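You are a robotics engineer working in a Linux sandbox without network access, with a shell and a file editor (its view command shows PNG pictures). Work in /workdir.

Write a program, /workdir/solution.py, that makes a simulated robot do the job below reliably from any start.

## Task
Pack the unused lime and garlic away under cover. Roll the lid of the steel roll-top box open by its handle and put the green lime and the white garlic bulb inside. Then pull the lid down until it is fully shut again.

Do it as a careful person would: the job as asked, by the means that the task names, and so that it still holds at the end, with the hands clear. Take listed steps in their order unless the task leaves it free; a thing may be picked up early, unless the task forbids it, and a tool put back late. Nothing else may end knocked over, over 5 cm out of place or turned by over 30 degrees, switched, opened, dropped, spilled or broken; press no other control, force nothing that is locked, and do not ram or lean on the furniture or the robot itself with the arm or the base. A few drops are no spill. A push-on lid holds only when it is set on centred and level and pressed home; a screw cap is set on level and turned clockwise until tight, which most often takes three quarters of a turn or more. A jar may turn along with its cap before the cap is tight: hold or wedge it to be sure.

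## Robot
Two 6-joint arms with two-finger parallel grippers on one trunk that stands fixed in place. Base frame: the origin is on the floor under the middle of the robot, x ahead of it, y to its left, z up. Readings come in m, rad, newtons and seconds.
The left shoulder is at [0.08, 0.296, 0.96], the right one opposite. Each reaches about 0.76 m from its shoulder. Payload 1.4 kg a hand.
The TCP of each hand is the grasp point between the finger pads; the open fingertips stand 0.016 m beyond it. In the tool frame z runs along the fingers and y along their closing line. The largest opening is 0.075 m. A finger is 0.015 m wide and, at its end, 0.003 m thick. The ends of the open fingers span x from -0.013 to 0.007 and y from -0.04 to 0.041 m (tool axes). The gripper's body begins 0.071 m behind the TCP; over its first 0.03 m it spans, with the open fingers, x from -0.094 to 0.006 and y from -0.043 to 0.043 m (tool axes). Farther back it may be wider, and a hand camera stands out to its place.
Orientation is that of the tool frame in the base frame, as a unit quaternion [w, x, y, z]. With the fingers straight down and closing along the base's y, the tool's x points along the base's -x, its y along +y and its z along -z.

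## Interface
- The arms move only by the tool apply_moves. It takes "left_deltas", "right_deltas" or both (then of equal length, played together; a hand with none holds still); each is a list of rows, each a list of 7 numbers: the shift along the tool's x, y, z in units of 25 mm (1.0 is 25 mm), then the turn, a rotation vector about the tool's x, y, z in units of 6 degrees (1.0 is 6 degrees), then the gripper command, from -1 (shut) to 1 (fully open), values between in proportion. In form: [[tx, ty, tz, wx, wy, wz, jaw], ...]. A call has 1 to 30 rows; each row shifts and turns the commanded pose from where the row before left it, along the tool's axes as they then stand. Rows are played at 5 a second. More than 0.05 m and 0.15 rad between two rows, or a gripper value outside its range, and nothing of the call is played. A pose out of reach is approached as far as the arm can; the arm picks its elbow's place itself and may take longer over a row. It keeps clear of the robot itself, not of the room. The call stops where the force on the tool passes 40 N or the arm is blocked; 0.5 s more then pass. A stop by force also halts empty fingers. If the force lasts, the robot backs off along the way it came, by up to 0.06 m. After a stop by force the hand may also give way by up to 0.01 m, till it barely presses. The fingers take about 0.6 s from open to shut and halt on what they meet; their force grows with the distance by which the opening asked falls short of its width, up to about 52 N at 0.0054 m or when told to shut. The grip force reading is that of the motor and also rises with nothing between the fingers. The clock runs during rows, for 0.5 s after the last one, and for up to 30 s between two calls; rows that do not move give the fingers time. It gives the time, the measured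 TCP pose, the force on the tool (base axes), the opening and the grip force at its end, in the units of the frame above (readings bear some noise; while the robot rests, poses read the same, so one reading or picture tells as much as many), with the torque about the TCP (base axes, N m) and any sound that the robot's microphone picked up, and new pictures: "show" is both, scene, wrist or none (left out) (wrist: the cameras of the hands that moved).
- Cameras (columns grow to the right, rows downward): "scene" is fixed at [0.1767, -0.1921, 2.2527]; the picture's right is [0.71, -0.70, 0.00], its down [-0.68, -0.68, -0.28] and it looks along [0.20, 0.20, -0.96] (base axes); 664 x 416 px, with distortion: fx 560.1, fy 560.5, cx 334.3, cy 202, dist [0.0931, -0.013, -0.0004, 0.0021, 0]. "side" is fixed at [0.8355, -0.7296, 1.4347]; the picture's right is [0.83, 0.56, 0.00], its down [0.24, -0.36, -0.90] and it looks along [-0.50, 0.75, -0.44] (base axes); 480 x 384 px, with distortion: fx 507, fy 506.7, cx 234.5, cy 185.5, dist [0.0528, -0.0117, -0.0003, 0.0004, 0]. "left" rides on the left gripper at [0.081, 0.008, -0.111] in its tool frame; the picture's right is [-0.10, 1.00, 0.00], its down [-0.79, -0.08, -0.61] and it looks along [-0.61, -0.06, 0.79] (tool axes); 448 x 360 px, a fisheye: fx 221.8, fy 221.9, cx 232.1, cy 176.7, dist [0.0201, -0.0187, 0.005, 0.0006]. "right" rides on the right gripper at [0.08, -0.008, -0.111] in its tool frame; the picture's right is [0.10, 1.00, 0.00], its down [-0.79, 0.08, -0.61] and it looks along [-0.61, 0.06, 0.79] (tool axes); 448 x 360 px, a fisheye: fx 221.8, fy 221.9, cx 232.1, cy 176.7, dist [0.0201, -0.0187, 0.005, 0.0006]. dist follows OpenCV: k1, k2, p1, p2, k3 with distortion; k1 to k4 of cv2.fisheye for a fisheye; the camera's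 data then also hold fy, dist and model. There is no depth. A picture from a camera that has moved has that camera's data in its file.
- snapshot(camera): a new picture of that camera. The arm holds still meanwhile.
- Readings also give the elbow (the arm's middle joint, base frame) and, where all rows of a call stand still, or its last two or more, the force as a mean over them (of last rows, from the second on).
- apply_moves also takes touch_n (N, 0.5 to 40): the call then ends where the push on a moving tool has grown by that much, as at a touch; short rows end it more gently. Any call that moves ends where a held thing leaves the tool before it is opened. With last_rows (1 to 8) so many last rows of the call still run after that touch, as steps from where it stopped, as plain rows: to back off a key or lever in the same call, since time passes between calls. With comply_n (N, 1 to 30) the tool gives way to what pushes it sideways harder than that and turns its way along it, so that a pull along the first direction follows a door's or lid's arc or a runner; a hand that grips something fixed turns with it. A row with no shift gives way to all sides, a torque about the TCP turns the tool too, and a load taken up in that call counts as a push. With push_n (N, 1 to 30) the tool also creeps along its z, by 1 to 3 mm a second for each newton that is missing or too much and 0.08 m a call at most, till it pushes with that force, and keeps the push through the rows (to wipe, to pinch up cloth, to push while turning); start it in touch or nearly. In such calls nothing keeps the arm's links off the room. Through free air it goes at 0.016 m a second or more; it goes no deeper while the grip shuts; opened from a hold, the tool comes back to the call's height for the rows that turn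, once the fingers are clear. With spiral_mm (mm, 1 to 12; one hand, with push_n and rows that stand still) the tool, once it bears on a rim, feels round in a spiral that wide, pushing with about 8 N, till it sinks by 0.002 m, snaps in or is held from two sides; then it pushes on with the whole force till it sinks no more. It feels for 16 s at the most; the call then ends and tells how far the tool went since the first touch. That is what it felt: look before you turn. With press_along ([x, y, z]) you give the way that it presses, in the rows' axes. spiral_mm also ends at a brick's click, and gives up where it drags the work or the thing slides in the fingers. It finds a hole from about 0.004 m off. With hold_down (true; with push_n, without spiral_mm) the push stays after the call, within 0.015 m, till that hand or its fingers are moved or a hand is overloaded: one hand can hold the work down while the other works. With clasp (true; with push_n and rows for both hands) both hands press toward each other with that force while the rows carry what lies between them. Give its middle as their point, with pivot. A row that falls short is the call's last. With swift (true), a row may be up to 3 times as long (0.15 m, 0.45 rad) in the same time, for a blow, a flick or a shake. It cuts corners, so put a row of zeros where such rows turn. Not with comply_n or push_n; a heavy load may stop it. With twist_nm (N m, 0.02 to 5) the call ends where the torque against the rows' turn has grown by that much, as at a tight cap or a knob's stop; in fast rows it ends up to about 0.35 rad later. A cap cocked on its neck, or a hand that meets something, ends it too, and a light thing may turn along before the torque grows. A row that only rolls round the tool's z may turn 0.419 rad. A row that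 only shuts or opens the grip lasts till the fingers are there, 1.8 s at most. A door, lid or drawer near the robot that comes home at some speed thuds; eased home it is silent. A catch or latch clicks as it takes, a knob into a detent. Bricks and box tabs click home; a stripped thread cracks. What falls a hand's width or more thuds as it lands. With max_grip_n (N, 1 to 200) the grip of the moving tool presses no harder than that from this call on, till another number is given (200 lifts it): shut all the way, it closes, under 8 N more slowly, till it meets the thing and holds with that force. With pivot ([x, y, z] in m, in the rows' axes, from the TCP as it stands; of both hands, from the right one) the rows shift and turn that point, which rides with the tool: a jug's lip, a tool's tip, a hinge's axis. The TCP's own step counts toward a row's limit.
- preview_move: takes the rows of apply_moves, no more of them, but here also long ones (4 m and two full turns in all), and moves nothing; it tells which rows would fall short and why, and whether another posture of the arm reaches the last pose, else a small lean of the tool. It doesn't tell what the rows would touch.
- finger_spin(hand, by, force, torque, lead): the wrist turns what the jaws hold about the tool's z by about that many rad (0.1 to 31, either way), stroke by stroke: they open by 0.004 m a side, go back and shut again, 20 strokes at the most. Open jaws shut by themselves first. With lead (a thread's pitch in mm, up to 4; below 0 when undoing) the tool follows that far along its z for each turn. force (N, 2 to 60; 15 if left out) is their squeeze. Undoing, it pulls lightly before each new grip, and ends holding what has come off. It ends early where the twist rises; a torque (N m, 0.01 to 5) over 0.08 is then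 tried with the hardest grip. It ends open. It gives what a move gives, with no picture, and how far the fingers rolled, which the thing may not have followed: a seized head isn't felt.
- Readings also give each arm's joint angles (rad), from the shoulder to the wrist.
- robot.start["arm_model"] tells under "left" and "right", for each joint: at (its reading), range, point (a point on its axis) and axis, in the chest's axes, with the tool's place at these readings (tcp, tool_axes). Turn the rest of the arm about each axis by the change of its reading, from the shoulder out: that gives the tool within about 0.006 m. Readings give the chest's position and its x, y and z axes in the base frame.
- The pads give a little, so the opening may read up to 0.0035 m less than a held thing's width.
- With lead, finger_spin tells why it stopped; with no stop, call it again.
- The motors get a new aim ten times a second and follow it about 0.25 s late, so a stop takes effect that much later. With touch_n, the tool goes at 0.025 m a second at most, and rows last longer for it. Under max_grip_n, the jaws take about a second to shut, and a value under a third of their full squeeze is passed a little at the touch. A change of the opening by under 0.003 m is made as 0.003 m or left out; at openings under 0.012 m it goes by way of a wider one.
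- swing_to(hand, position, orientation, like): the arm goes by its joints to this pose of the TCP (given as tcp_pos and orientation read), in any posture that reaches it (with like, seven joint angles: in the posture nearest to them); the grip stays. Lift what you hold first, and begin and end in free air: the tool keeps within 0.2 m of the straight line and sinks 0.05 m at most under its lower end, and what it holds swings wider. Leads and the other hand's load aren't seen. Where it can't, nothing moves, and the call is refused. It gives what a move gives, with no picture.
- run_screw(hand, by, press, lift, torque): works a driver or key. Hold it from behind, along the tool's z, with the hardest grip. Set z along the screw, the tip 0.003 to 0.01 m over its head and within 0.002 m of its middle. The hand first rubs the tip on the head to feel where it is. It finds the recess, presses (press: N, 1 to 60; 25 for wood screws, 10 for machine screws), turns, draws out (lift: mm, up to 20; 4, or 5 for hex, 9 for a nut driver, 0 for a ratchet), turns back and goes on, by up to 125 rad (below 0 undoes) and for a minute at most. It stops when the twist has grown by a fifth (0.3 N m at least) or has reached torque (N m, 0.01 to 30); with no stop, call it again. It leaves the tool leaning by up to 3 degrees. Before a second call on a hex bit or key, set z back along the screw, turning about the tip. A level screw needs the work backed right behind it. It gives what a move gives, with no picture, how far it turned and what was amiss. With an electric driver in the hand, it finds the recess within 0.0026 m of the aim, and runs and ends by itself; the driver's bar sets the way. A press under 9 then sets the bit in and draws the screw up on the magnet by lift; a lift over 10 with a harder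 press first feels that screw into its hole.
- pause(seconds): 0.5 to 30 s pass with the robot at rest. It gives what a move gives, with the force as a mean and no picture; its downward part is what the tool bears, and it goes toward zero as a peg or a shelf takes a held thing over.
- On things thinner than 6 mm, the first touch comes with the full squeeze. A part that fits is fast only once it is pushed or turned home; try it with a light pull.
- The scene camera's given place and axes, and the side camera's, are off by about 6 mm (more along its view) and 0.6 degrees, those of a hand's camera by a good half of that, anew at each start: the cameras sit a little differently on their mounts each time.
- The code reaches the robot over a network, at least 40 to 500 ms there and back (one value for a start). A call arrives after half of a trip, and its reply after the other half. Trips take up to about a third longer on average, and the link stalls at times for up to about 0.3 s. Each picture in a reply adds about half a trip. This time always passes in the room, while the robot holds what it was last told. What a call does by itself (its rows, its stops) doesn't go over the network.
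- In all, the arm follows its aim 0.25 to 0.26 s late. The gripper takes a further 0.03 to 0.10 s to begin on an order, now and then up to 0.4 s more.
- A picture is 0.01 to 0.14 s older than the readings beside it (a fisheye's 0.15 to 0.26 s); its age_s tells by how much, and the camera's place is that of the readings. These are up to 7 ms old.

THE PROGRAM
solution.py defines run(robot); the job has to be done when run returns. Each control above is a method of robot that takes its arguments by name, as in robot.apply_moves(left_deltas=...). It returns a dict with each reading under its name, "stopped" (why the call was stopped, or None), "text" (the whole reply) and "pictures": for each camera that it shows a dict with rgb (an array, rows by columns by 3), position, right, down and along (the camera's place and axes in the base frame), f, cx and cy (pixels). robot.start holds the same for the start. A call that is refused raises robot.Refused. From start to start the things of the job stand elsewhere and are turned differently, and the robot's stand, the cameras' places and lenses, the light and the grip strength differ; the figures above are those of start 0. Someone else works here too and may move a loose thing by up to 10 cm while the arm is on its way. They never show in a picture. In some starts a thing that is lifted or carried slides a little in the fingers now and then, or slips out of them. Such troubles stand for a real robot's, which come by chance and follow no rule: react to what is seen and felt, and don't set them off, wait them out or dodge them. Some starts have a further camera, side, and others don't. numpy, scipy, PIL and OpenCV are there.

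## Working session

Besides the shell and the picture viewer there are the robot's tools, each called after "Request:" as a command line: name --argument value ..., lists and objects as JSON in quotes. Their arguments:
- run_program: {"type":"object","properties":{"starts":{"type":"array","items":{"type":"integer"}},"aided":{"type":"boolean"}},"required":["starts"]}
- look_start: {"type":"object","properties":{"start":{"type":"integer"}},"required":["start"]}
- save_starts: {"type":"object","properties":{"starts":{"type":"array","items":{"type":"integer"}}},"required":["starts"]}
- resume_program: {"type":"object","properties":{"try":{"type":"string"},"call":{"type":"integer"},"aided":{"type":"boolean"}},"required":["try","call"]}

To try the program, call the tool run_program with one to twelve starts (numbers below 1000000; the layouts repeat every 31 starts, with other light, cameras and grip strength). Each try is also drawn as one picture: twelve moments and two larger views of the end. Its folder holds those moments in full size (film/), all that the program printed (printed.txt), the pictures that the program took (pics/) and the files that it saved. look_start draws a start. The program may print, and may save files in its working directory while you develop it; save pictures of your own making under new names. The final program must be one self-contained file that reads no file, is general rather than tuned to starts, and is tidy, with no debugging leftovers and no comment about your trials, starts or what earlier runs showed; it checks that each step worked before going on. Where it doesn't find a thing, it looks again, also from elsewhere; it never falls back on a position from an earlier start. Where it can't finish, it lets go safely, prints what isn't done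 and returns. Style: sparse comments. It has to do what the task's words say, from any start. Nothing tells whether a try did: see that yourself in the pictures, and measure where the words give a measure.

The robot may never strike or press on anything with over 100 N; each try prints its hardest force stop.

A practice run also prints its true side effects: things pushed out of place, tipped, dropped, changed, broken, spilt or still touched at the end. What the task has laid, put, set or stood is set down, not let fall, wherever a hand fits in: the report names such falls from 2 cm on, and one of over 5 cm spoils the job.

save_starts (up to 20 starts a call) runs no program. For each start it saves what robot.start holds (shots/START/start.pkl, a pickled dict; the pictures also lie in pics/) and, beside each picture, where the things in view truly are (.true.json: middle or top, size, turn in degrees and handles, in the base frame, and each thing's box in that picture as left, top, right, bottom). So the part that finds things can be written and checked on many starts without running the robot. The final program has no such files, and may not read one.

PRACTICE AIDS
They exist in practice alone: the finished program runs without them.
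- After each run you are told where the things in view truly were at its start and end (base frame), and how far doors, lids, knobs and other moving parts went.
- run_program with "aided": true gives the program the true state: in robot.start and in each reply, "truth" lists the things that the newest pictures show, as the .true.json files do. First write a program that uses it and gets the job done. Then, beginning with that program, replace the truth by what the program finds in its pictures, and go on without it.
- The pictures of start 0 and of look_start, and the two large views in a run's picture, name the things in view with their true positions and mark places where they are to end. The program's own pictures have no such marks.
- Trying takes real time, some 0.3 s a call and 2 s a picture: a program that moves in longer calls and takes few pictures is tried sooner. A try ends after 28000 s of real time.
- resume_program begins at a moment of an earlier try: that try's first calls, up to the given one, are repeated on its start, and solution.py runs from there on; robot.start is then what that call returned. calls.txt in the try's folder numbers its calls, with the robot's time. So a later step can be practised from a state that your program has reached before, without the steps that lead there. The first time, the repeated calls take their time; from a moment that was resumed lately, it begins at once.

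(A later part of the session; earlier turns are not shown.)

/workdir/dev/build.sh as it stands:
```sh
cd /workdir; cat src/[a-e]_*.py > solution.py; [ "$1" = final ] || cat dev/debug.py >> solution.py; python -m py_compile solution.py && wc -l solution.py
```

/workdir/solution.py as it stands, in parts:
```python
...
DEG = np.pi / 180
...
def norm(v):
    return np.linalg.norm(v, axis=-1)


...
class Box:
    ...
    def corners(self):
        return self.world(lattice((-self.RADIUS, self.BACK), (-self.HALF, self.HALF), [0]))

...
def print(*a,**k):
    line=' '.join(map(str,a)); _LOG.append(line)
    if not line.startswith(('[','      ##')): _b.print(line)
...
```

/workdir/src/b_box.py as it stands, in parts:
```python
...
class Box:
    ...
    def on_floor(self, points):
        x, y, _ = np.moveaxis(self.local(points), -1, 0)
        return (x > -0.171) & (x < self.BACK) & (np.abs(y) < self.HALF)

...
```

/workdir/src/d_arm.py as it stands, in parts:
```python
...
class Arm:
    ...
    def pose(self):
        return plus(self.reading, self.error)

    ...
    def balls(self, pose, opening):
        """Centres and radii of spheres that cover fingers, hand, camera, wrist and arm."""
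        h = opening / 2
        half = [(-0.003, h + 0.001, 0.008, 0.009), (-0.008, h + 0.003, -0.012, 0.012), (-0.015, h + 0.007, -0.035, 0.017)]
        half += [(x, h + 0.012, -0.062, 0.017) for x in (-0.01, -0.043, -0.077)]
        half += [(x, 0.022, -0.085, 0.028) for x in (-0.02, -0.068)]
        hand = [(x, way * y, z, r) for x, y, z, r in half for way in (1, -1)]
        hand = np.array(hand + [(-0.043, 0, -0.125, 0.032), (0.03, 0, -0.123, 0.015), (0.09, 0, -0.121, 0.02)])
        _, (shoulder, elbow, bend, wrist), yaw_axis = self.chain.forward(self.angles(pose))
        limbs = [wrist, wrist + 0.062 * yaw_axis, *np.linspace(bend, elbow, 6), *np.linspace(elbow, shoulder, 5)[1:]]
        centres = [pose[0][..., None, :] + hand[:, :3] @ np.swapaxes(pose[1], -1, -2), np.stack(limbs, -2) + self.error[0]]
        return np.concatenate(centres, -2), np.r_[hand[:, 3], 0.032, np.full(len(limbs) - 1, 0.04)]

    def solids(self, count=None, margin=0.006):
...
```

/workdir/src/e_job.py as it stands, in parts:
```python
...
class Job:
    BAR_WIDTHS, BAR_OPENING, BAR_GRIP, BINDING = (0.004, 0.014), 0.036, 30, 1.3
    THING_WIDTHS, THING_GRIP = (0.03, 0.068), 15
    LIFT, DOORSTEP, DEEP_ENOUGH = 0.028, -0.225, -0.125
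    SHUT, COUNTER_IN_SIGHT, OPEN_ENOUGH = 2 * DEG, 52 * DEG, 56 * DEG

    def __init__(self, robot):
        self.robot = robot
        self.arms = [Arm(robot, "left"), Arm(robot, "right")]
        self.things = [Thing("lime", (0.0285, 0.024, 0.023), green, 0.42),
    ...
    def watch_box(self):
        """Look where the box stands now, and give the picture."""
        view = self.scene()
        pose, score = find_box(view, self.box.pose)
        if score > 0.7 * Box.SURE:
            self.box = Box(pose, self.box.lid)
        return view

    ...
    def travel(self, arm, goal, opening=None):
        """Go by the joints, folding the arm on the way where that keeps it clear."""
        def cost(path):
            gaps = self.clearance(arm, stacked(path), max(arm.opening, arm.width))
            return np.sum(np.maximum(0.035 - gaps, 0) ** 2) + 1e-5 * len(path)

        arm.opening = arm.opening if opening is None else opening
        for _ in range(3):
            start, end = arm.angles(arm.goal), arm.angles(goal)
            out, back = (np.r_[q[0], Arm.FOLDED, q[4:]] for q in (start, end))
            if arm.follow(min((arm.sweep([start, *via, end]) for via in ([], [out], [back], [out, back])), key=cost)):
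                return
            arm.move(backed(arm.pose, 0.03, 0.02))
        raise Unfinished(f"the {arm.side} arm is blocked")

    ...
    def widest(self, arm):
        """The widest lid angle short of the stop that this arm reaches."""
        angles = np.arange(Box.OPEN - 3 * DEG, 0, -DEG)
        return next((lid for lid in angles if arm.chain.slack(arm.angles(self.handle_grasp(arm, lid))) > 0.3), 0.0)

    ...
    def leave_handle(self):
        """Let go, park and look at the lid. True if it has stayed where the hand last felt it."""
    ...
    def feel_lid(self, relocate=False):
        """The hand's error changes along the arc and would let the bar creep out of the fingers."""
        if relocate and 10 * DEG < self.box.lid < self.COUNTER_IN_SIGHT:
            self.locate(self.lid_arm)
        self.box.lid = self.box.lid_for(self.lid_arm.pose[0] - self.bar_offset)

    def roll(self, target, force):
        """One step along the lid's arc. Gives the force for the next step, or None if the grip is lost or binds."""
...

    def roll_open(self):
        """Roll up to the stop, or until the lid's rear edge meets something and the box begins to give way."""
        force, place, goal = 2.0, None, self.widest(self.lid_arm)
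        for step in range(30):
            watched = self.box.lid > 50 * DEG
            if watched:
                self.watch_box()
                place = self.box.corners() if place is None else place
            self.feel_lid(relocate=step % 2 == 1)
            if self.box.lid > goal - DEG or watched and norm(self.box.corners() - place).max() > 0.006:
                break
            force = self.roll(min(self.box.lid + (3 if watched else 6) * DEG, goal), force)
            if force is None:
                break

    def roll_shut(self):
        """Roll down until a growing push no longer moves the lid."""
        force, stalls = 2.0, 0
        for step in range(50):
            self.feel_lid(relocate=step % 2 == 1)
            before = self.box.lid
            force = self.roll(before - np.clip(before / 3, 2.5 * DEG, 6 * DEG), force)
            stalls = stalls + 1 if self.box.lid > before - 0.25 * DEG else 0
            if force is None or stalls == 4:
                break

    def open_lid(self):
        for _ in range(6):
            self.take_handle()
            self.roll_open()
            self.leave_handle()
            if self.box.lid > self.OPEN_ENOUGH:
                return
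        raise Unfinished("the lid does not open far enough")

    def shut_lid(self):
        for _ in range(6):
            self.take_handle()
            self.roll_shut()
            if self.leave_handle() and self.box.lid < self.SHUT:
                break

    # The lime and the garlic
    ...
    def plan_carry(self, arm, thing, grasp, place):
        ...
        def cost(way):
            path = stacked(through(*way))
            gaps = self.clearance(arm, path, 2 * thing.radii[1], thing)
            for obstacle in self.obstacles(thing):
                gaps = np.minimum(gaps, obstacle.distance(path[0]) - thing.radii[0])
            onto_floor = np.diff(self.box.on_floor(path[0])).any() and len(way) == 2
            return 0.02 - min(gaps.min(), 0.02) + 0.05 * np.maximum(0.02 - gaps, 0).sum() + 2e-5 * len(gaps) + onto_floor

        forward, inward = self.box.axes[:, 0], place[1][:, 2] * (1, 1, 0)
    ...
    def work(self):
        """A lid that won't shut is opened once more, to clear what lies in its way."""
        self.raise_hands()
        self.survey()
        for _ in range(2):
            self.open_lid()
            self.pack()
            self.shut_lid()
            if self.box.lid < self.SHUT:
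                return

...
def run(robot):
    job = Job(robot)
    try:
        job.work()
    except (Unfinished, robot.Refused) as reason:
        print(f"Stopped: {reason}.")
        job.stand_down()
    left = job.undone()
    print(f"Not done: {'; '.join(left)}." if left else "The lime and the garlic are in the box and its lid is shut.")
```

View /workdir/runs/022_start54/film.png

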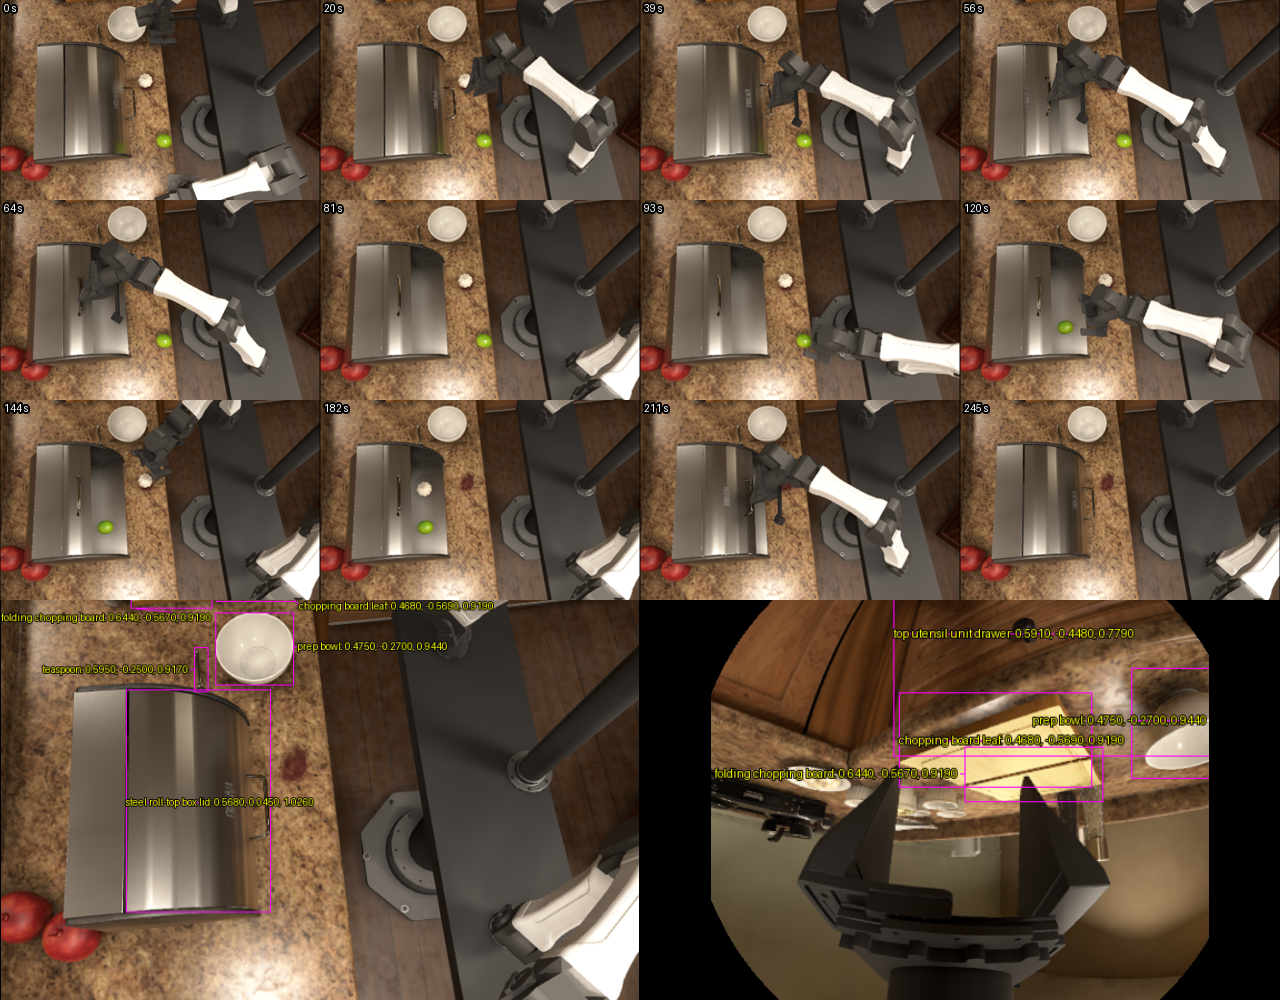

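```bash
cd /workdir; sed -n '/^\[62 /,/^\[74\]/p' runs/019_start101/log.txt | sed -E 's/ F \[.*T \[.*\]//' | cut -c1-150; for s in 44 105 41; do echo; sed -n '/take_handle/,/see_lid/p' runs/022_start$s/log.txt | sed -E 's/ F \[.*T \[[^]]*\]//' | awk '/see_lid/{print; exit} /find_box/{on=1} on{print}' | grep -v locate| cut -c1-120; done
```

```text
[62 124s]   grip w 0.0078 force 39.3 at [556, -106, 1085]
[62 124s]   take_handle right lid 41.2 err [-4, -19, 0] TRUE lid 42.2 piv [0.675, -0.074] yaw -0.0
[63 127s]   roll to 47.2 f 2.0 -> 46.8 w 0.0078
[64 128s]   roll to 52.8 f 1.7 -> 52.8 w 0.0078
[65]   find_box [676.  -89.7] yaw 0.8 dz 0 score 0.45 TRUE lid 53.3 piv [0.675, -0.074] yaw -0.0
[66 130s]   roll to 55.9 f 1.2 -> 56.9 w 0.0077
[67]   find_box [670.8 -89.7] yaw 0.4 dz 0 score 0.46 TRUE lid 57.1 piv [0.675, -0.074] yaw -0.0
[69]   find_box [671.3 -89.7] yaw 0.4 dz 0 score 0.44 TRUE lid 57.8 piv [0.675, -0.074] yaw -0.0
[74]   find_box [671.8 -89.7] yaw 0.5 dz 0 score 0.48 TRUE lid 58.7 piv [0.675, -0.074] yaw -0.0

[29]   find_box [680.8 -52.5] yaw -0.3 dz 0 score 0.44 TRUE lid 49.3 piv [0.675, -0.043] yaw -0.0
[31 66s]   roll to 52.5 f 3.7 -> 51.8 w 0.0062 TRUE lid 51.4 
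[32]   find_box [681.  -52.5] yaw -0.4 dz 0 score 0.45 TRUE lid 51.5 piv [0.675, -0.043] yaw -0.0
[33 68s]   roll to 54.7 f 3.5 -> 54.1 w 0.0061 TRUE lid 53.7 
[34]   find_box [681.3 -52.5] yaw -0.4 dz 0 score 0.45 TRUE lid 53.7 piv [0.675, -0.043] yaw -0.0
[35 71s]   roll to 57.1 f 3.3 -> 56.4 w 0.0060 TRUE lid 55.8 
[36]   find_box [680.8 -52.5] yaw -0.3 dz 0 score 0.45 TRUE lid 55.9 piv [0.675, -0.043] yaw -0.0
[37 73s]   roll to 59.5 f 3.2 -> 59.1 w 0.0060 TRUE lid 58.2 
[38]   find_box [680.5 -52.5] yaw -0.2 dz 0 score 0.43 TRUE lid 58.2 piv [0.675, -0.043] yaw -0.0
[39 76s]   roll to 62.1 f 2.9 -> 62.7 w 0.0059 TRUE lid 61.5 
[40]   find_box [681.  -52.7] yaw -0.4 dz 0 score 0.44 TRUE lid 61.5 piv [0.675, -0.043] yaw -0.0
[41 78s]   roll to 65.5 f 2.1 -> 64.1 w 0.0059 TRUE lid 62.8 
[42]   find_box [681.  -52.5] yaw -0.4 dz 0 score 0.45 TRUE lid 62.8 piv [0.675, -0.043] yaw -0.0
[43 81s]   roll to 67.1 f 2.4 -> 64.8 w 0.0057 TRUE lid 62.8 
[44]   find_box [683.2 -52.7] yaw -0.8 dz 0 score 0.45 TRUE lid 62.8 piv [0.678, -0.043] yaw -0.6
[45 83s]   roll to 67.2 f 3.0 -> 65.3 w 0.0057 TRUE lid 62.9 
[46]   find_box [687.  -53.2] yaw -1.4 dz 0 score 0.46 TRUE lid 62.9 piv [0.681, -0.044] yaw -1.1
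[53]   find_box [687.2 -53.2] yaw -1.5 dz 0 score 0.51 TRUE lid 62.9 piv [0.681, -0.044] yaw -1.1
[53]   see_lid expected 64.3 seen 62.0 TRUE lid 62.9 piv [0.681, -0.044] yaw -1.1

[31]   find_box [696.5   3.8] yaw -0.6 dz 0 score 0.45 TRUE lid 50.8 piv [0.675, -0.001] yaw -0.0
[32 61s]   roll to 54.8 f 3.3 -> 54.6 w 0.0070 TRUE lid 53.5 
[33]   find_box [696.8   3.3] yaw -0.6 dz 0 score 0.47 TRUE lid 53.5 piv [0.675, -0.001] yaw -0.0
[34 64s]   roll to 57.6 f 2.9 -> 57.2 w 0.0070 TRUE lid 56.0 
[35]   find_box [696.3   3.8] yaw -0.8 dz 0 score 0.48 TRUE lid 56.0 piv [0.675, -0.001] yaw -0.0
[36 66s]   roll to 60.3 f 2.5 -> 59.5 w 0.0070 TRUE lid 58.1 
[37]   find_box [698.3   3.5] yaw -0.2 dz 0 score 0.47 TRUE lid 58.1 piv [0.675, -0.001] yaw -0.0
[38 68s]   roll to 62.0 f 2.4 -> 61.2 w 0.0070 TRUE lid 60.1 
[39]   find_box [697.8   3. ] yaw -0.4 dz 0 score 0.46 TRUE lid 60.1 piv [0.675, -0.001] yaw -0.0
[40 70s]   roll to 64.3 f 2.4 -> 63.3 w 0.0070 TRUE lid 62.0 
[41]   find_box [697.5   3. ] yaw -0.4 dz 0 score 0.47 TRUE lid 62.0 piv [0.675, -0.001] yaw -0.0
[42 72s]   roll to 66.3 f 2.4 -> 64.6 w 0.0070 TRUE lid 62.8 
[43]   find_box [698.3   3. ] yaw -0.6 dz 0 score 0.47 TRUE lid 62.8 piv [0.676, -0.001] yaw -0.0
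[44 74s]   roll to 67.4 f 2.8 -> 65.2 w 0.0070 TRUE lid 62.9 
[45]   find_box [700.5   2. ] yaw -1.4 dz 0 score 0.47 TRUE lid 62.9 piv [0.678, -0.002] yaw -0.6
[52]   find_box [700.8   2.3] yaw -1.2 dz 0 score 0.51 TRUE lid 62.9 piv [0.678, -0.002] yaw -0.6
[52]   see_lid expected 64.6 seen 63.0 TRUE lid 62.9 piv [0.678, -0.002] yaw -0.6

[30]   find_box [678.5 -57.2] yaw -0.7 dz 0 score 0.35 TRUE lid 53.0 piv [0.675, -0.059] yaw -0.0
[31 56s]   roll to 55.0 f 2.7 -> 54.6 w 0.0072 TRUE lid 55.6 
[32]   find_box [678.8 -57.5] yaw -0.6 dz 0 score 0.36 TRUE lid 55.6 piv [0.675, -0.059] yaw -0.0
[33 59s]   roll to 57.5 f 2.4 -> 57.3 w 0.0070 TRUE lid 58.5 
[34]   find_box [679.5 -57.7] yaw -0.6 dz 0 score 0.33 TRUE lid 58.5 piv [0.675, -0.059] yaw -0.0
[35 61s]   roll to 60.2 f 2.0 -> 59.9 w 0.0068 TRUE lid 61.2 
[36]   find_box [679.  -57.5] yaw -0.7 dz 0 score 0.34 TRUE lid 61.2 piv [0.675, -0.059] yaw -0.0
[37 63s]   roll to 63.0 f 1.6 -> 61.7 w 0.0068 TRUE lid 62.8 
[38]   find_box [678.8 -57.2] yaw -0.8 dz 0 score 0.34 TRUE lid 62.8 piv [0.675, -0.059] yaw -0.0
[39 65s]   roll to 64.7 f 1.8 -> 62.0 w 0.0068 TRUE lid 62.8 
[40]   find_box [679.5 -57.5] yaw -1.1 dz 0 score 0.34 TRUE lid 62.8 piv [0.676, -0.059] yaw -0.0
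[41 67s]   roll to 64.8 f 2.6 -> 62.5 w 0.0068 TRUE lid 62.8 
[42]   find_box [682.3 -57.7] yaw -1.5 dz 0 score 0.34 TRUE lid 62.8 piv [0.679, -0.059] yaw -0.6
[48]   find_box [682.5 -57.7] yaw -1.4 dz 0 score 0.36 TRUE lid 62.8 piv [0.679, -0.059] yaw -0.6
[48]   see_lid expected 61.8 seen 61.0 TRUE lid 62.8 piv [0.679, -0.059] yaw -0.6
```

```bash
cd /workdir; python - <<'EOF'
p='src/e_job.py'; s=open(p).read()
def rep(a,b):
    global s
    assert s.count(a)==1,(s.count(a),a)
    s=s.replace(a,b)
def between(a,b,new):
    global s
    i=s.index(a); j=s.index(b,i); s=s[:i]+new+s[j:]
rep("(0.004, 0.014), 0.036","(0.0025, 0.014), 0.036")
between("    def roll_open(self):","    def open_lid",'''    def roll_open(self):
        """Roll up to the stop, or until the lid's rear edge meets something and the box begins to give way."""
        force, place, before, goal = 2.0, None, -np.inf, self.widest(self.lid_arm)
        for step in range(30):
            watched, shift = self.box.lid > 50 * DEG, 0.0
            if watched:
                self.watch_box()
                place = self.box.corners() if place is None else place
                shift = norm(self.box.corners() - place).max()
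            self.feel_lid(relocate=step % 2 == 1)
            slowing, before = self.box.lid - before < 1.5 * DEG, self.box.lid
            if before > goal - DEG or shift > (0.006 if slowing else 0.012):
                break
            force = self.roll(min(before + (3 if watched else 6) * DEG, goal), force)
            if force is None:
                break

    def roll_shut(self):
        """Roll down. True once a growing push no longer moves the lid."""
        force, stalls = 2.0, 0
        for step in range(50):
            self.feel_lid(relocate=step % 2 == 1)
            before = self.box.lid
            force = self.roll(before - np.clip(before / 3, 2.5 * DEG, 6 * DEG), force)
            stalls = stalls + 1 if self.box.lid > before - 0.25 * DEG else 0
            if force is None or stalls == 4:
                break
        return stalls == 4

''')
rep('''            self.roll_shut()
            if self.leave_handle() and self.box.lid < self.SHUT:
                break
''','''            home = self.roll_shut()
            if self.leave_handle() and home:
                break
''')
rep('''        """A lid that won't shut is opened once more, to clear what lies in its way."""''','''        """A lid that won't shut is opened again, to clear what lies in its way."""''')
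rep('''        for _ in range(2):
            self.open_lid()''','''        for _ in range(3):
            self.open_lid()''')
rep("except (Unfinished, robot.Refused) as reason","except (Unfinished, robot.Refused, ValueError) as reason")
open(p,'w').write(s)
EOF
sh dev/build.sh final; awk 'length>120{print FILENAME": "FNR": "length}' solution.py; python -m pyflakes solution.py 2>&1 | head; python - <<'EOF'
import ast,re
src=open('/workdir/solution.py').read(); t=ast.parse(src)
names=[n.name for n in ast.walk(t) if isinstance(n,(ast.FunctionDef,ast.ClassDef))]+[n.id for n in ast.walk(t) if isinstance(n,ast.Name) and isinstance(n.ctx,ast.Store) and n.id.isupper()]
print([n for n in set(names) if len(re.findall(r'\b'+n+r'\b',src))<2])
EOF
sed -n '/^# The job/,/# The lime and the garlic/p' solution.py | sed -n '1,75p'
```

```text
1138 solution.py
solution.py: 616: 122
solution.py: 623: 123
solution.py: 1023: 121
python3.13: No module named pyflakes
[]
# The job

class Job:
    BAR_WIDTHS, BAR_OPENING, BAR_GRIP, BINDING = (0.0025, 0.014), 0.036, 30, 1.3
    THING_WIDTHS, THING_GRIP = (0.03, 0.068), 15
    LIFT, DOORSTEP, DEEP_ENOUGH = 0.028, -0.225, -0.125
    SHUT, COUNTER_IN_SIGHT, OPEN_ENOUGH = 2 * DEG, 52 * DEG, 56 * DEG

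    def __init__(self, robot):
        self.robot = robot
        self.arms = [Arm(robot, "left"), Arm(robot, "right")]
        self.things = [Thing("lime", (0.0285, 0.024, 0.023), green, 0.42),
                       Thing("garlic", (0.028, 0.028, 0.019), white, 0.6)]
        self.box, self.counter, self.bowls, self.height_error = None, None, [], 0.0
        self.lid_arm, self.held_error, self.bar_offset = None, None, np.zeros(3)
        self.misses = []

    # Looking

    def obstacles(self, *ignored):
        found = [self.box, *self.bowls, *(thing for thing in self.things if thing.pos is not None)]
        return [obstacle for obstacle in found if obstacle is not None and obstacle not in ignored]

    def clutter(self):
        return [solid for obstacle in self.obstacles() for solid in obstacle.solids()]

    def scene(self):
        view = View(self.robot.snapshot(camera="scene")["pictures"]["scene"])
        view.origin[2] -= self.height_error
        return view.without([solid for arm in self.arms for solid in arm.solids()])

    def other_views(self):
        """New pictures of the counter, first from the scene camera and then from the hands."""
        yield self.scene()
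        for heading in (-0.45, 0.15):
            for arm in self.arms:
                self.travel(arm, arm.pose_at(np.r_[heading * arm.sign, Arm.LOOKOUT, 0, 0]))
                view = self.locate(arm)
                self.park(arm)
                yield view

    def survey(self):
        view = self.scene()
        pose, score = find_box(view)
        if score > Box.SURE:
            self.box, self.height_error = Box(pose), pose[3]
            view.origin[2] -= self.height_error
        self.counter = Counter(view.without(self.clutter()))
        if self.box is None:
            found = (find_box(other) for other in self.other_views())
            self.box = next((Box(pose) for pose, score in found if score > Box.SURE), None)
        if self.box is None:
            raise Unfinished("the box was not found")
        self.watch_things(view)

    def watch_box(self):
        """Look where the box stands now, and give the picture."""
        view = self.scene()
        pose, score = find_box(view, self.box.pose)
        if score > 0.7 * Box.SURE:
            self.box = Box(pose, self.box.lid)
        return view

    def see_lid(self, scene, close_up):
        """The lid's angle, roughly by both pictures and finely by the close one. A lid stays put or falls shut."""
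        angles = np.arange(0, Box.OPEN, DEG)
        far, near = (lid_support(view, self.box, angles) for view in (scene, close_up))
        likely = np.maximum(np.exp(-((angles - self.box.lid) / (15 * DEG)) ** 2), angles == 0)
        rough = angles[np.argmax(far + near + 0.5 * likely)]
        return angles[np.where(np.abs(angles - rough) < 3.5 * DEG, near + 0.1 * far, -np.inf).argmax()]

    def locate(self, arm):
        return arm.locate(self.counter, self.clutter())

    def spot(self, thing, view, reach=None):
```

```bash
cd /workdir; python - <<'EOF'
def rep(a,b):
    global s
    assert s.count(a)==1,(s.count(a),a)
    s=s.replace(a,b)
p='src/d_arm.py'; s=open(p).read()
rep('''        half = [(-0.003, h + 0.001, 0.008, 0.009), (-0.008, h + 0.003, -0.012, 0.012), (-0.015, h + 0.007, -0.035, 0.017)]
''','''        half = [(-0.003, h + 0.001, 0.008, 0.009), (-0.008, h + 0.003, -0.012, 0.012),
                (-0.015, h + 0.007, -0.035, 0.017)]
''')
rep('''        centres = [pose[0][..., None, :] + hand[:, :3] @ np.swapaxes(pose[1], -1, -2), np.stack(limbs, -2) + self.error[0]]
''','''        centres = [pose[0][..., None, :] + hand[:, :3] @ np.swapaxes(pose[1], -1, -2),
                   np.stack(limbs, -2) + self.error[0]]
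''')
open(p,'w').write(s)
p='src/e_job.py'; s=open(p).read()
rep('''            onto_floor = np.diff(self.box.on_floor(path[0])).any() and len(way) == 2
            return 0.02 - min(gaps.min(), 0.02) + 0.05 * np.maximum(0.02 - gaps, 0).sum() + 2e-5 * len(gaps) + onto_floor
''','''            tight = np.maximum(0.02 - gaps, 0)
            onto_floor = np.diff(self.box.on_floor(path[0])).any() and len(way) == 2
            return tight.max() + 0.05 * tight.sum() + 2e-5 * len(gaps) + onto_floor
''')
open(p,'w').write(s)
EOF
sh dev/build.sh final; ls shots | wc -l; ls shots | sort -n | tr '\n' ' '; grep -h -m1 find_box runs/0[12]*/log.txt | grep -o "score [0-9.]*" | sort | head -5
```

```text
1141 solution.py
40
0 1 2 3 4 5 6 7 8 9 10 11 12 13 14 15 16 17 18 19 20 21 22 23 24 25 26 27 28 29 30 31 32 33 34 35 36 37 38 39 score 0.37
score 0.38
score 0.38
score 0.39
score 0.40
```

Request:
save_starts --starts '[500,501,502,503,504,505,506,507,508,509,510,511,512,513,514,515,516,517,518,519]'

```text
shots/500: start.pkl, pics/000_scene.true.json, pics/000_right.true.json, pics/000_left.true.json, pics/000_side.true.json
shots/501: start.pkl, pics/000_scene.true.json, pics/000_right.true.json, pics/000_left.true.json, pics/000_side.true.json
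shots/502: start.pkl, pics/000_scene.true.json, pics/000_right.true.json, pics/000_left.true.json, pics/000_side.true.json
shots/503: start.pkl, pics/000_scene.true.json, pics/000_right.true.json, pics/000_left.true.json, pics/000_side.true.json
shots/504: start.pkl, pics/000_scene.true.json, pics/000_right.true.json, pics/000_left.true.json, pics/000_side.true.json
shots/505: start.pkl, pics/000_scene.true.json, pics/000_right.true.json, pics/000_left.true.json, pics/000_side.true.json
shots/506: start.pkl, pics/000_scene.true.json, pics/000_right.true.json, pics/000_left.true.json, pics/000_side.true.json
shots/507: start.pkl, pics/000_scene.true.json, pics/000_right.true.json, pics/000_left.true.json, pics/000_side.true.json
shots/508: start.pkl, pics/000_scene.true.json, pics/000_right.true.json, pics/000_left.true.json, pics/000_side.true.json
shots/509: start.pkl, pics/000_scene.true.json, pics/000_right.true.json, pics/000_left.true.json, pics/000_side.true.json
shots/510: start.pkl, pics/000_scene.true.json, pics/000_right.true.json, pics/000_left.true.json, pics/000_side.true.json
shots/511: start.pkl, pics/000_scene.true.json, pics/000_right.true.json, pics/000_left.true.json, pics/000_side.true.json
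shots/512: start.pkl, pics/000_scene.true.json, pics/000_right.true.json, pics/000_left.true.json, pics/000_side.true.json
shots/513: start.pkl, pics/000_scene.true.json, pics/000_right.true.json, pics/000_left.true.json, pics/000_side.true.json
shots/514: start.pkl, pics/000_scene.true.json, pics/000_right.true.json, pics/000_left.true.json, pics/000_side.true.json
shots/515: start.pkl, pics/000_scene.true.json, pics/000_right.true.json, pics/000_left.true.json
shots/516: start.pkl, pics/000_scene.true.json, pics/000_right.true.json, pics/000_left.true.json, pics/000_side.true.json
shots/517: start.pkl, pics/000_scene.true.json, pics/000_right.true.json, pics/000_left.true.json, pics/000_side.true.json
shots/518: start.pkl, pics/000_scene.true.json, pics/000_right.true.json, pics/000_left.true.json, pics/000_side.true.json
shots/519: start.pkl, pics/000_scene.true.json, pics/000_right.true.json, pics/000_left.true.json, pics/000_side.true.json
```

Request:
save_starts --starts '[520,521,522,523,524,525,526,527,528,529,530,531,532,533,534,535,536,537,538,539]'

```text
shots/520: start.pkl, pics/000_scene.true.json, pics/000_right.true.json, pics/000_left.true.json, pics/000_side.true.json
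shots/521: start.pkl, pics/000_scene.true.json, pics/000_right.true.json, pics/000_left.true.json
shots/522: start.pkl, pics/000_scene.true.json, pics/000_right.true.json, pics/000_left.true.json, pics/000_side.true.json
shots/523: start.pkl, pics/000_scene.true.json, pics/000_right.true.json, pics/000_left.true.json, pics/000_side.true.json
shots/524: start.pkl, pics/000_scene.true.json, pics/000_right.true.json, pics/000_left.true.json, pics/000_side.true.json
shots/525: start.pkl, pics/000_scene.true.json, pics/000_right.true.json, pics/000_left.true.json, pics/000_side.true.json
shots/526: start.pkl, pics/000_scene.true.json, pics/000_right.true.json, pics/000_left.true.json, pics/000_side.true.json
shots/527: start.pkl, pics/000_scene.true.json, pics/000_right.true.json, pics/000_left.true.json, pics/000_side.true.json
shots/528: start.pkl, pics/000_scene.true.json, pics/000_right.true.json, pics/000_left.true.json, pics/000_side.true.json
shots/529: start.pkl, pics/000_scene.true.json, pics/000_right.true.json, pics/000_left.true.json, pics/000_side.true.json
shots/530: start.pkl, pics/000_scene.true.json, pics/000_right.true.json, pics/000_left.true.json, pics/000_side.true.json
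shots/531: start.pkl, pics/000_scene.true.json, pics/000_right.true.json, pics/000_left.true.json, pics/000_side.true.json
shots/532: start.pkl, pics/000_scene.true.json, pics/000_right.true.json, pics/000_left.true.json, pics/000_side.true.json
shots/533: start.pkl, pics/000_scene.true.json, pics/000_right.true.json, pics/000_left.true.json, pics/000_side.true.json
shots/534: start.pkl, pics/000_scene.true.json, pics/000_right.true.json, pics/000_left.true.json, pics/000_side.true.json
shots/535: start.pkl, pics/000_scene.true.json, pics/000_right.true.json, pics/000_left.true.json, pics/000_side.true.json
shots/536: start.pkl, pics/000_scene.true.json, pics/000_right.true.json, pics/000_left.true.json, pics/000_side.true.json
shots/537: start.pkl, pics/000_scene.true.json, pics/000_right.true.json, pics/000_left.true.json, pics/000_side.true.json
shots/538: start.pkl, pics/000_scene.true.json, pics/000_right.true.json, pics/000_left.true.json, pics/000_side.true.json
shots/539: start.pkl, pics/000_scene.true.json, pics/000_right.true.json, pics/000_left.true.json, pics/000_side.true.json
```

```bash
cd /workdir; wc -l solution.py; cat dev/build.sh; ls runs | tail -20; sed -n 1,400p solution.py
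```

```text
1141 solution.py
cd /workdir; cat src/[a-e]_*.py > solution.py; [ "$1" = final ] || cat dev/debug.py >> solution.py; python -m py_compile solution.py && wc -l solution.py
019_start100
019_start101
019_start102
019_start54
020_start102
020_start103
020_start44
020_start54
021_start103
021_start104
021_start105
021_start106
021_start107
021_start108
022_start104
022_start105
022_start108
022_start41
022_start44
022_start54
"""Roll the steel box open, put the lime and the garlic inside, and pull the lid shut.

All planning is done in the frame of the scene picture. Each hand finds itself in
that frame by matching the counter's grain, which removes the error of its readings.
"""
import contextlib
import copy

import cv2
import numpy as np
from scipy.optimize import least_squares
from scipy.spatial.transform import Rotation

X, Y, Z = np.eye(3)
DEG = np.pi / 180
COUNTER = 0.91
AREA = (0.2, 1.0, -0.6, 0.6)
CELL = 0.002
MAX_OPENING = 0.075
GRIP_HEIGHT = 0.022


class Unfinished(Exception):
    pass


def norm(v):
    return np.linalg.norm(v, axis=-1)


def unit(v):
    return v / norm(v)[..., None]


def rot(v):
    return Rotation.from_rotvec(v).as_matrix()


def rotvec(R):
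    return Rotation.from_matrix(R).as_rotvec()


def turn(axis, angle):
    return rot(np.multiply.outer(np.ravel(angle), axis)).reshape(*np.shape(angle), 3, 3)


def pointing(heading, pitch, roll=0.0):
    """Tool axes for fingers that point along a heading, pitched below the level."""
    return turn(Z, heading) @ turn(Y, np.pi / 2 + pitch) @ turn(Z, roll)


def lattice(*axes):
    return np.stack(np.meshgrid(*axes, indexing="ij"), -1).reshape(-1, len(axes))


AROUND = unit(np.delete(lattice(*[(-1, 0, 1)] * 3), 13, 0))


def climb(score, start, step, halvings):
    moves = lattice(*[(0, -1, 1)] * len(step))
    best, step = np.array(start, float), np.array(step, float)
    for _ in range(40):
        tries = best + moves * step
        values = score(tries)
        best = tries[values.argmax()]
        if values.argmax() == 0:
            step, halvings = step / 2, halvings - 1
            if not halvings:
                break
    return best, values.max()


def through(*poses, step=0.012, angle=0.06):
    """Poses on the straight ways from one pose to the next, without the first."""
    path = []
    for (p, R), (goal, axes) in zip(poses, poses[1:]):
        spin = rotvec(R.T @ axes)
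        n = max(1, int(np.ceil(max(norm(goal - p) / step, norm(spin) / angle))))
        path += [(p + s * (goal - p), R @ rot(s * spin)) for s in np.arange(1, n + 1) / n]
    return path


def stacked(poses):
    return tuple(np.array(part) for part in zip(*poses))


def backed(pose, back, up=0.0):
    return pose[0] - back * pose[1][..., 2] + up * Z, pose[1]


def plus(pose, change):
    return pose[0] + change[0], change[1] @ pose[1]


def minus(pose, change):
    return pose[0] - change[0], change[1].T @ pose[1]


# Pictures

def blur(image, sigma):
    return cv2.GaussianBlur(image, (0, 0), sigma)


def ramp(v, low, high):
    return np.clip((v - low) / (high - low), 0, 1)


def sample(image, uv):
    flat = np.clip(uv, -1e4, 1e4).astype(np.float32).reshape(-1, 2)
    n = len(flat)
    flat = np.vstack([flat, np.zeros((-n % 1024, 2), np.float32)]).reshape(-1, 1024, 2)
    out = cv2.remap(image, flat, None, cv2.INTER_LINEAR, borderMode=cv2.BORDER_REPLICATE)
    return out.reshape(-1, *image.shape[2:])[:n].reshape(*uv.shape[:-1], *image.shape[2:])


def plane(z):
    xs, ys = np.arange(*AREA[:2], CELL), np.arange(*AREA[2:], CELL)
    return np.stack(np.broadcast_arrays(xs[:, None], ys[None], z), -1)


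class View:
    def __init__(self, pic):
        self.rgb = np.asarray(pic["rgb"], np.float32)
        self.origin = np.array(pic["position"], float)
        self.axes = rot(rotvec(np.array([pic["right"], pic["down"], pic["along"]]).T))
        self.focal = np.array([pic["f"], pic.get("fy", pic["f"])], float)
        self.centre = np.array([pic["cx"], pic["cy"]], float)
        self.dist = np.r_[pic.get("dist", []), np.zeros(5)]
        self.fisheye = pic.get("model") == "fisheye"
        self.grey = np.log(self.rgb.mean(2) + 12)
        self.free = np.zeros(self.grey.shape, np.float32)
        self.free[2:-2, 2:-2] = 1
        if self.fisheye:
            pixels = np.dstack(np.indices(self.grey.shape)[::-1])
            self.free[norm((pixels - self.centre) / self.focal) > 1.0] = 0

    def corrected(self, centre, change):
        """The same picture from a camera that is turned about centre and shifted."""
        other, (shift, R) = copy.copy(self), change
        other.origin, other.axes = R @ (self.origin - centre) + centre + shift, R @ self.axes
        return other

    def project(self, points):
        x, y, z = np.moveaxis((points - self.origin) @ self.axes, -1, 0)
        k = self.dist
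        if self.fisheye:
            r = np.hypot(x, y) + 1e-9
            a = np.arctan2(r, z)
            b = np.minimum(a * a, 2.0)
            s = a * (1 + b * (k[0] + b * (k[1] + b * (k[2] + b * k[3])))) / r
            u, v = x * s, y * s
        else:
            x, y = x / np.maximum(z, 1e-3), y / np.maximum(z, 1e-3)
            r = np.minimum(x * x + y * y, 1.5)
            s = 1 + r * (k[0] + r * (k[1] + r * k[4]))
            u = x * s + 2 * k[2] * x * y + k[3] * (r + 2 * x * x)
            v = y * s + k[2] * (r + 2 * y * y) + 2 * k[3] * x * y
        return np.stack([u, v], -1) * self.focal + self.centre

    def without(self, solids):
        """The same view with these convex solids masked out."""
        other = copy.copy(self)
        other.free = self.free.copy()
        for corners in solids:
            uv = np.clip(self.project(corners), -3000, 3000).round().astype(np.int32)
            cv2.fillConvexPoly(other.free, cv2.convexHull(uv), 0)
        return other

    def edges(self):
        """Each pixel's edge strength, 0 to 1, as a complex number of twice the gradient's angle."""
        smooth = blur(self.grey, 0.7)
        g = (cv2.Scharr(smooth, -1, 1, 0) + 1j * cv2.Scharr(smooth, -1, 0, 1)) / 32
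        return self.free * g * g / (np.abs(g) ** 2 + 0.07 ** 2)

    def edge_field(self, sigma):
        field = self.edges()
        return blur(np.dstack([field.real, field.imag]).astype(np.float32), sigma)

    def edge_support(self, field, edges):
        """How well the picture's edges run along short segments, -1 to 1 for each."""
        uv = self.project(edges)
        mid = uv.mean(-2)
        du, dv = np.moveaxis(uv[..., 1, :] - uv[..., 0, :], -1, 0)
        f = sample(field, mid)
        along = (f[..., 0] * (dv * dv - du * du) - 2 * f[..., 1] * du * dv) / (du * du + dv * dv + 1e-9)
        return along * sample(self.free, mid)


class Counter:
    """A map of the counter's grain, in which a camera can be placed."""
    PATCH = 11

    def __init__(self, scene):
        self.points = plane(COUNTER)
        self.valid, self.map = self.grain(scene, 0.3)

    def grain(self, view, sigma):
        uv = view.project(self.points)
        valid = (sample(view.free, uv) > 0.9) & (unit(self.points - view.origin)[..., 2] < -0.27)
        values, weight = sample(blur(view.grey, sigma), uv), valid.astype(np.float32)

        def smooth(v, s):
            return blur(v * weight, s) / (blur(weight, s) + 1e-4)

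        band = smooth(values, 0.9) - smooth(values, 4.0)
        return valid, weight * np.clip(band / np.sqrt(smooth(band * band, 6.0) + 0.015 ** 2), -2, 2)

    def matches(self, view, reach):
        valid, seen = self.grain(view, 0.8)
        n, edge = self.PATCH, self.PATCH + reach
        whole = cv2.blur((valid & self.valid).astype(np.float32), (2 * n + 1,) * 2) > 0.8
        cells = np.argwhere(whole[edge:-edge:6, edge:-edge:6]) * 6 + edge
        cells = cells[np.argsort(norm(self.points[tuple(cells.T)] - view.origin))[:500]]
        pairs = []
        for i, j in cells:
            score = cv2.matchTemplate(self.map[i - edge:i + edge + 1, j - edge:j + edge + 1],
                                      seen[i - n:i + n + 1, j - n:j + n + 1], cv2.TM_CCOEFF_NORMED)
            a, b = np.unravel_index(score.argmax(), score.shape)
            if score[a, b] < 0.45 or not (0 < a < 2 * reach and 0 < b < 2 * reach):
                continue
            s = score[a - 1:a + 2, b - 1:b + 2]
            slope = np.array([s[2, 1] - s[0, 1], s[1, 2] - s[1, 0]]) / 2
            twist = (s[0, 2] + s[2, 0] - s[0, 0] - s[2, 2]) / 4
            bend = np.array([[2 * s[1, 1] - s[0, 1] - s[2, 1], twist], [twist, 2 * s[1, 1] - s[1, 0] - s[1, 2]]])
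            low, high = np.linalg.eigvalsh(bend)
            if low > max(0.2 * high, 1e-3):
                shift = np.array([a, b]) - reach + np.linalg.solve(bend, slope)
                pairs.append([self.points[i, j], self.points[i, j] + np.r_[shift * CELL, 0]])
        return np.reshape(pairs, (-1, 2, 3)).transpose(1, 0, 2)

    def register(self, view, centre, spread):
        """The shift, and the turn about centre, that put the view on the map; None if unsure."""
        x = np.zeros(6)
        for reach, tol in ((22, 0.004), (8, 0.002), (4, 0.0015)):
            R = rot(x[3:])
            guess = view.corrected(centre, (x[:3], R))
            seen, places = self.matches(guess, reach)
            if len(seen) < 10:
                return None
            rays = (seen - guess.origin) @ R

            def miss(x):
                spin = rot(x[3:])
                origin, d = spin @ (view.origin - centre) + centre + x[:3], rays @ spin.T
                return (origin + d * ((COUNTER - origin[2]) / d[:, 2:]) - places)[:, :2]

            def cost(x, good):
                return np.r_[miss(x)[good].ravel() / tol, x / np.repeat(spread, 3)]

            shift = places - seen
            agree = norm(shift[:, None] - shift) < 0.004 + 0.12 * np.minimum(norm(seen[:, None] - seen), 0.08)
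            good = agree[agree.sum(1).argmax()]
            for _ in range(3):
                x = least_squares(cost, x, args=(good,), loss="soft_l1", x_scale=np.repeat(spread, 3)).x
                good = norm(miss(x)) < 1.5 * tol
        sure = good.sum() >= max(25, 0.5 * len(good)) and norm(x[:3]) < 0.06 and norm(x[3:]) < 12 * DEG
        return (x[:3], rot(x[3:])) if sure else None


# The box

def segments(path, n):
    path = np.array(path, float)
    along = np.r_[0, np.cumsum(norm(np.diff(path, axis=0)))]
    s = (np.arange(n) + 0.5) / n * along[-1]
    return np.stack([np.stack([np.interp(s + d, along, c) for c in path.T], -1) for d in (-0.001, 0.001)], 1)


def meet(*distances):
    """Signed distance to the overlap of regions that meet at right angles."""
    d = np.stack(np.broadcast_arrays(*distances), -1)
    return norm(np.maximum(d, 0)) + np.minimum(d.max(-1), 0)


class Box:
    """Its frame lies on the counter under the lid's axis: x to the back, y along the axis."""
    RADIUS, BACK, HALF, FLOOR = 0.175, 0.087, 0.19, 0.01
    BAR, BAR_ANGLE, BAR_HALF = 0.2055, 12 * DEG, 0.055
    OPEN = 78 * DEG
    SURE = 0.3

    def __init__(self, pose, lid=0.0):
        self.pose, self.lid = np.array(pose[:3]), lid
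        self.yaw, self.origin, self.axes = pose[2], np.r_[pose[:2], COUNTER], turn(Z, pose[2])

    def world(self, points):
        return np.asarray(points) @ self.axes.T + self.origin

    def local(self, points):
        return (points - self.origin) @ self.axes

    @classmethod
    def arc(cls, radius, angle, y=0.0):
        return np.stack(np.broadcast_arrays(-radius * np.cos(angle), y, cls.FLOOR + radius * np.sin(angle)), -1)

    @classmethod
    def profile(cls, radius, y):
        return np.vstack([cls.arc(radius, np.linspace(0, np.pi / 2, 13), y), (cls.BACK, y, cls.FLOOR + radius)])

    @classmethod
    def body_edges(cls):
        rims = [segments(cls.profile(0.172, y), 30) for y in (-0.19, -0.18, 0.18, 0.19)]
        lines = [segments([(x, -0.175, z), (x, 0.175, z)], n)
                 for x, z, n in ((0.002, 0.181, 30), (0.089, 0.181, 20), (-0.169, cls.FLOOR, 30))]
        return np.vstack(rims + lines)

    @classmethod
    def lid_edges(cls, lid):
        """Segments along the handle, along the bar's line beyond its ends, and along the lid's lip."""
        angle = lid + cls.BAR_ANGLE
        half = [(0.172, cls.BAR_HALF), (cls.BAR - 0.007, cls.BAR_HALF), (cls.BAR, cls.BAR_HALF - 0.007)]
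        handle = [cls.arc(r, angle, y) for r, y in half + [(r, -y) for r, y in half[::-1]]]
        beside = [segments(cls.arc(cls.BAR, angle, way * np.array([0.068, 0.11])), 6) for way in (1, -1)]
        return segments(handle, 24), np.vstack(beside), segments(cls.arc(0.171, lid, np.array([-0.17, 0.17])), 24)

    def bar(self, lid, y):
        return self.world(self.arc(self.BAR, lid + self.BAR_ANGLE, y))

    def lid_for(self, bar):
        x, _, z = self.local(bar)
        return np.arctan2(z - self.FLOOR, -x) - self.BAR_ANGLE

    def corners(self):
        return self.world(lattice((-self.RADIUS, self.BACK), (-self.HALF, self.HALF), [0]))

    def solids(self):
        def section(y):
            return np.vstack([self.profile(self.RADIUS + 0.004, y), (self.BACK, y, 0), (-self.RADIUS - 0.004, y, 0)])

        ys = np.linspace(-self.HALF - 0.004, self.HALF + 0.004, 13)
        return [self.world(np.vstack([section(a), section(b)])) for a, b in zip(ys, ys[1:])]

    def on_floor(self, points):
        x, y, _ = np.moveaxis(self.local(points), -1, 0)
        return (x > -0.171) & (x < self.BACK) & (np.abs(y) < self.HALF)

    def grip_points(self, points):
        """Where things that lie at these places are gripped, on the counter or on the floor."""
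        return points * (1, 1, 0) + np.multiply.outer(COUNTER + GRIP_HEIGHT + self.FLOOR * self.on_floor(points), Z)

    def distance(self, points, handle=True):
        """Distance to the walls, the top and the lid; the floor counts as ground."""
        x, y, z = np.moveaxis(self.local(points), -1, 0)
        y, z = np.abs(y), z - self.FLOOR

        def to_rod(radius, angle):
            return np.hypot(x + radius * np.cos(angle), z - radius * np.sin(angle))

        outline = np.where(x < 0, np.hypot(x, np.maximum(z, 0)) - self.RADIUS, meet(x - self.BACK, z - self.RADIUS))
        angle = np.clip(np.arctan2(np.maximum(z, 0), -x), self.lid, self.lid + np.pi / 2)
        parts = [meet(outline, np.abs(y - self.HALF + 0.005) - 0.005),
                 meet(to_rod(0.169, angle) - 0.002, y - self.HALF),
                 meet(np.abs(z - 0.172) - 0.003, -x, x - self.BACK, y - self.HALF),
                 meet(np.abs(x - self.BACK) - 0.003, z - self.RADIUS, y - self.HALF)]
        if handle:
            parts.append(meet(to_rod(self.BAR - 0.008, self.lid + self.BAR_ANGLE) - 0.012, y - self.BAR_HALF - 0.004))
        return np.min(parts, 0)


def box_scorer(view, edges, sigma):
    """Scores box poses given as x, y, yaw and height."""
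    field = view.edge_field(sigma)

    def score(poses):
        points = edges.reshape(-1, 3) @ turn(Z, poses[:, 2]).transpose(0, 2, 1)
        points += (poses[:, [0, 1, 3]] + COUNTER * Z)[:, None]
        return view.edge_support(field, points.reshape(len(poses), -1, 2, 3)).mean(-1)

    return score


def find_box(view, near=None):
    """Pose (x, y, yaw, height error) and score of the best match, anywhere or near a known pose."""
    edges = Box.body_edges()
    if near is None:
        poses = lattice(np.arange(0.42, 0.95, 0.012), np.arange(-0.36, 0.36, 0.012), np.arange(-36, 37, 4) * DEG, [0])
        edges, seeds, rise = np.vstack([edges, Box.lid_edges(0.0)[0]]), 12, 0.012
    else:
        span = np.arange(-12, 13) * 0.01
        poses = lattice(span, span, np.arange(-20, 21, 4) * DEG, [0]) + np.r_[near, 0]
        seeds, rise = 5, 0.0
    coarse = box_scorer(view, edges[::4], 3.0)
    medium, fine = box_scorer(view, edges[::2], 1.8), box_scorer(view, edges, 0.8)
    values = np.concatenate([coarse(part) for part in np.array_split(poses, 20)])
    starts = [] if near is None else [np.r_[near, 0]]
    for _ in range(seeds):
        seed = poses[values.argmax()]
        values[np.abs((poses - seed) * (1, 1, 0.2, 0)).max(1) < 0.02] = -1
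        starts.append(climb(medium, seed, (0.004, 0.004, 0.02, rise), 2)[0])
    return max((climb(fine, s, (0.002, 0.002, 0.01, rise / 2), 4) for s in starts), key=lambda found: found[1])


def lid_support(view, box, angles):
    """How well each angle fits: edges on the handle and along the lid's lip, none beside the handle."""
    def density(edges):
        return sample(busy, view.project(edges.mean(-2))).mean(1)

    sigma = 2.5 if view.fisheye else 0.8
    field, busy = view.edge_field(sigma), blur(np.float32(np.abs(view.edges())), sigma)
```

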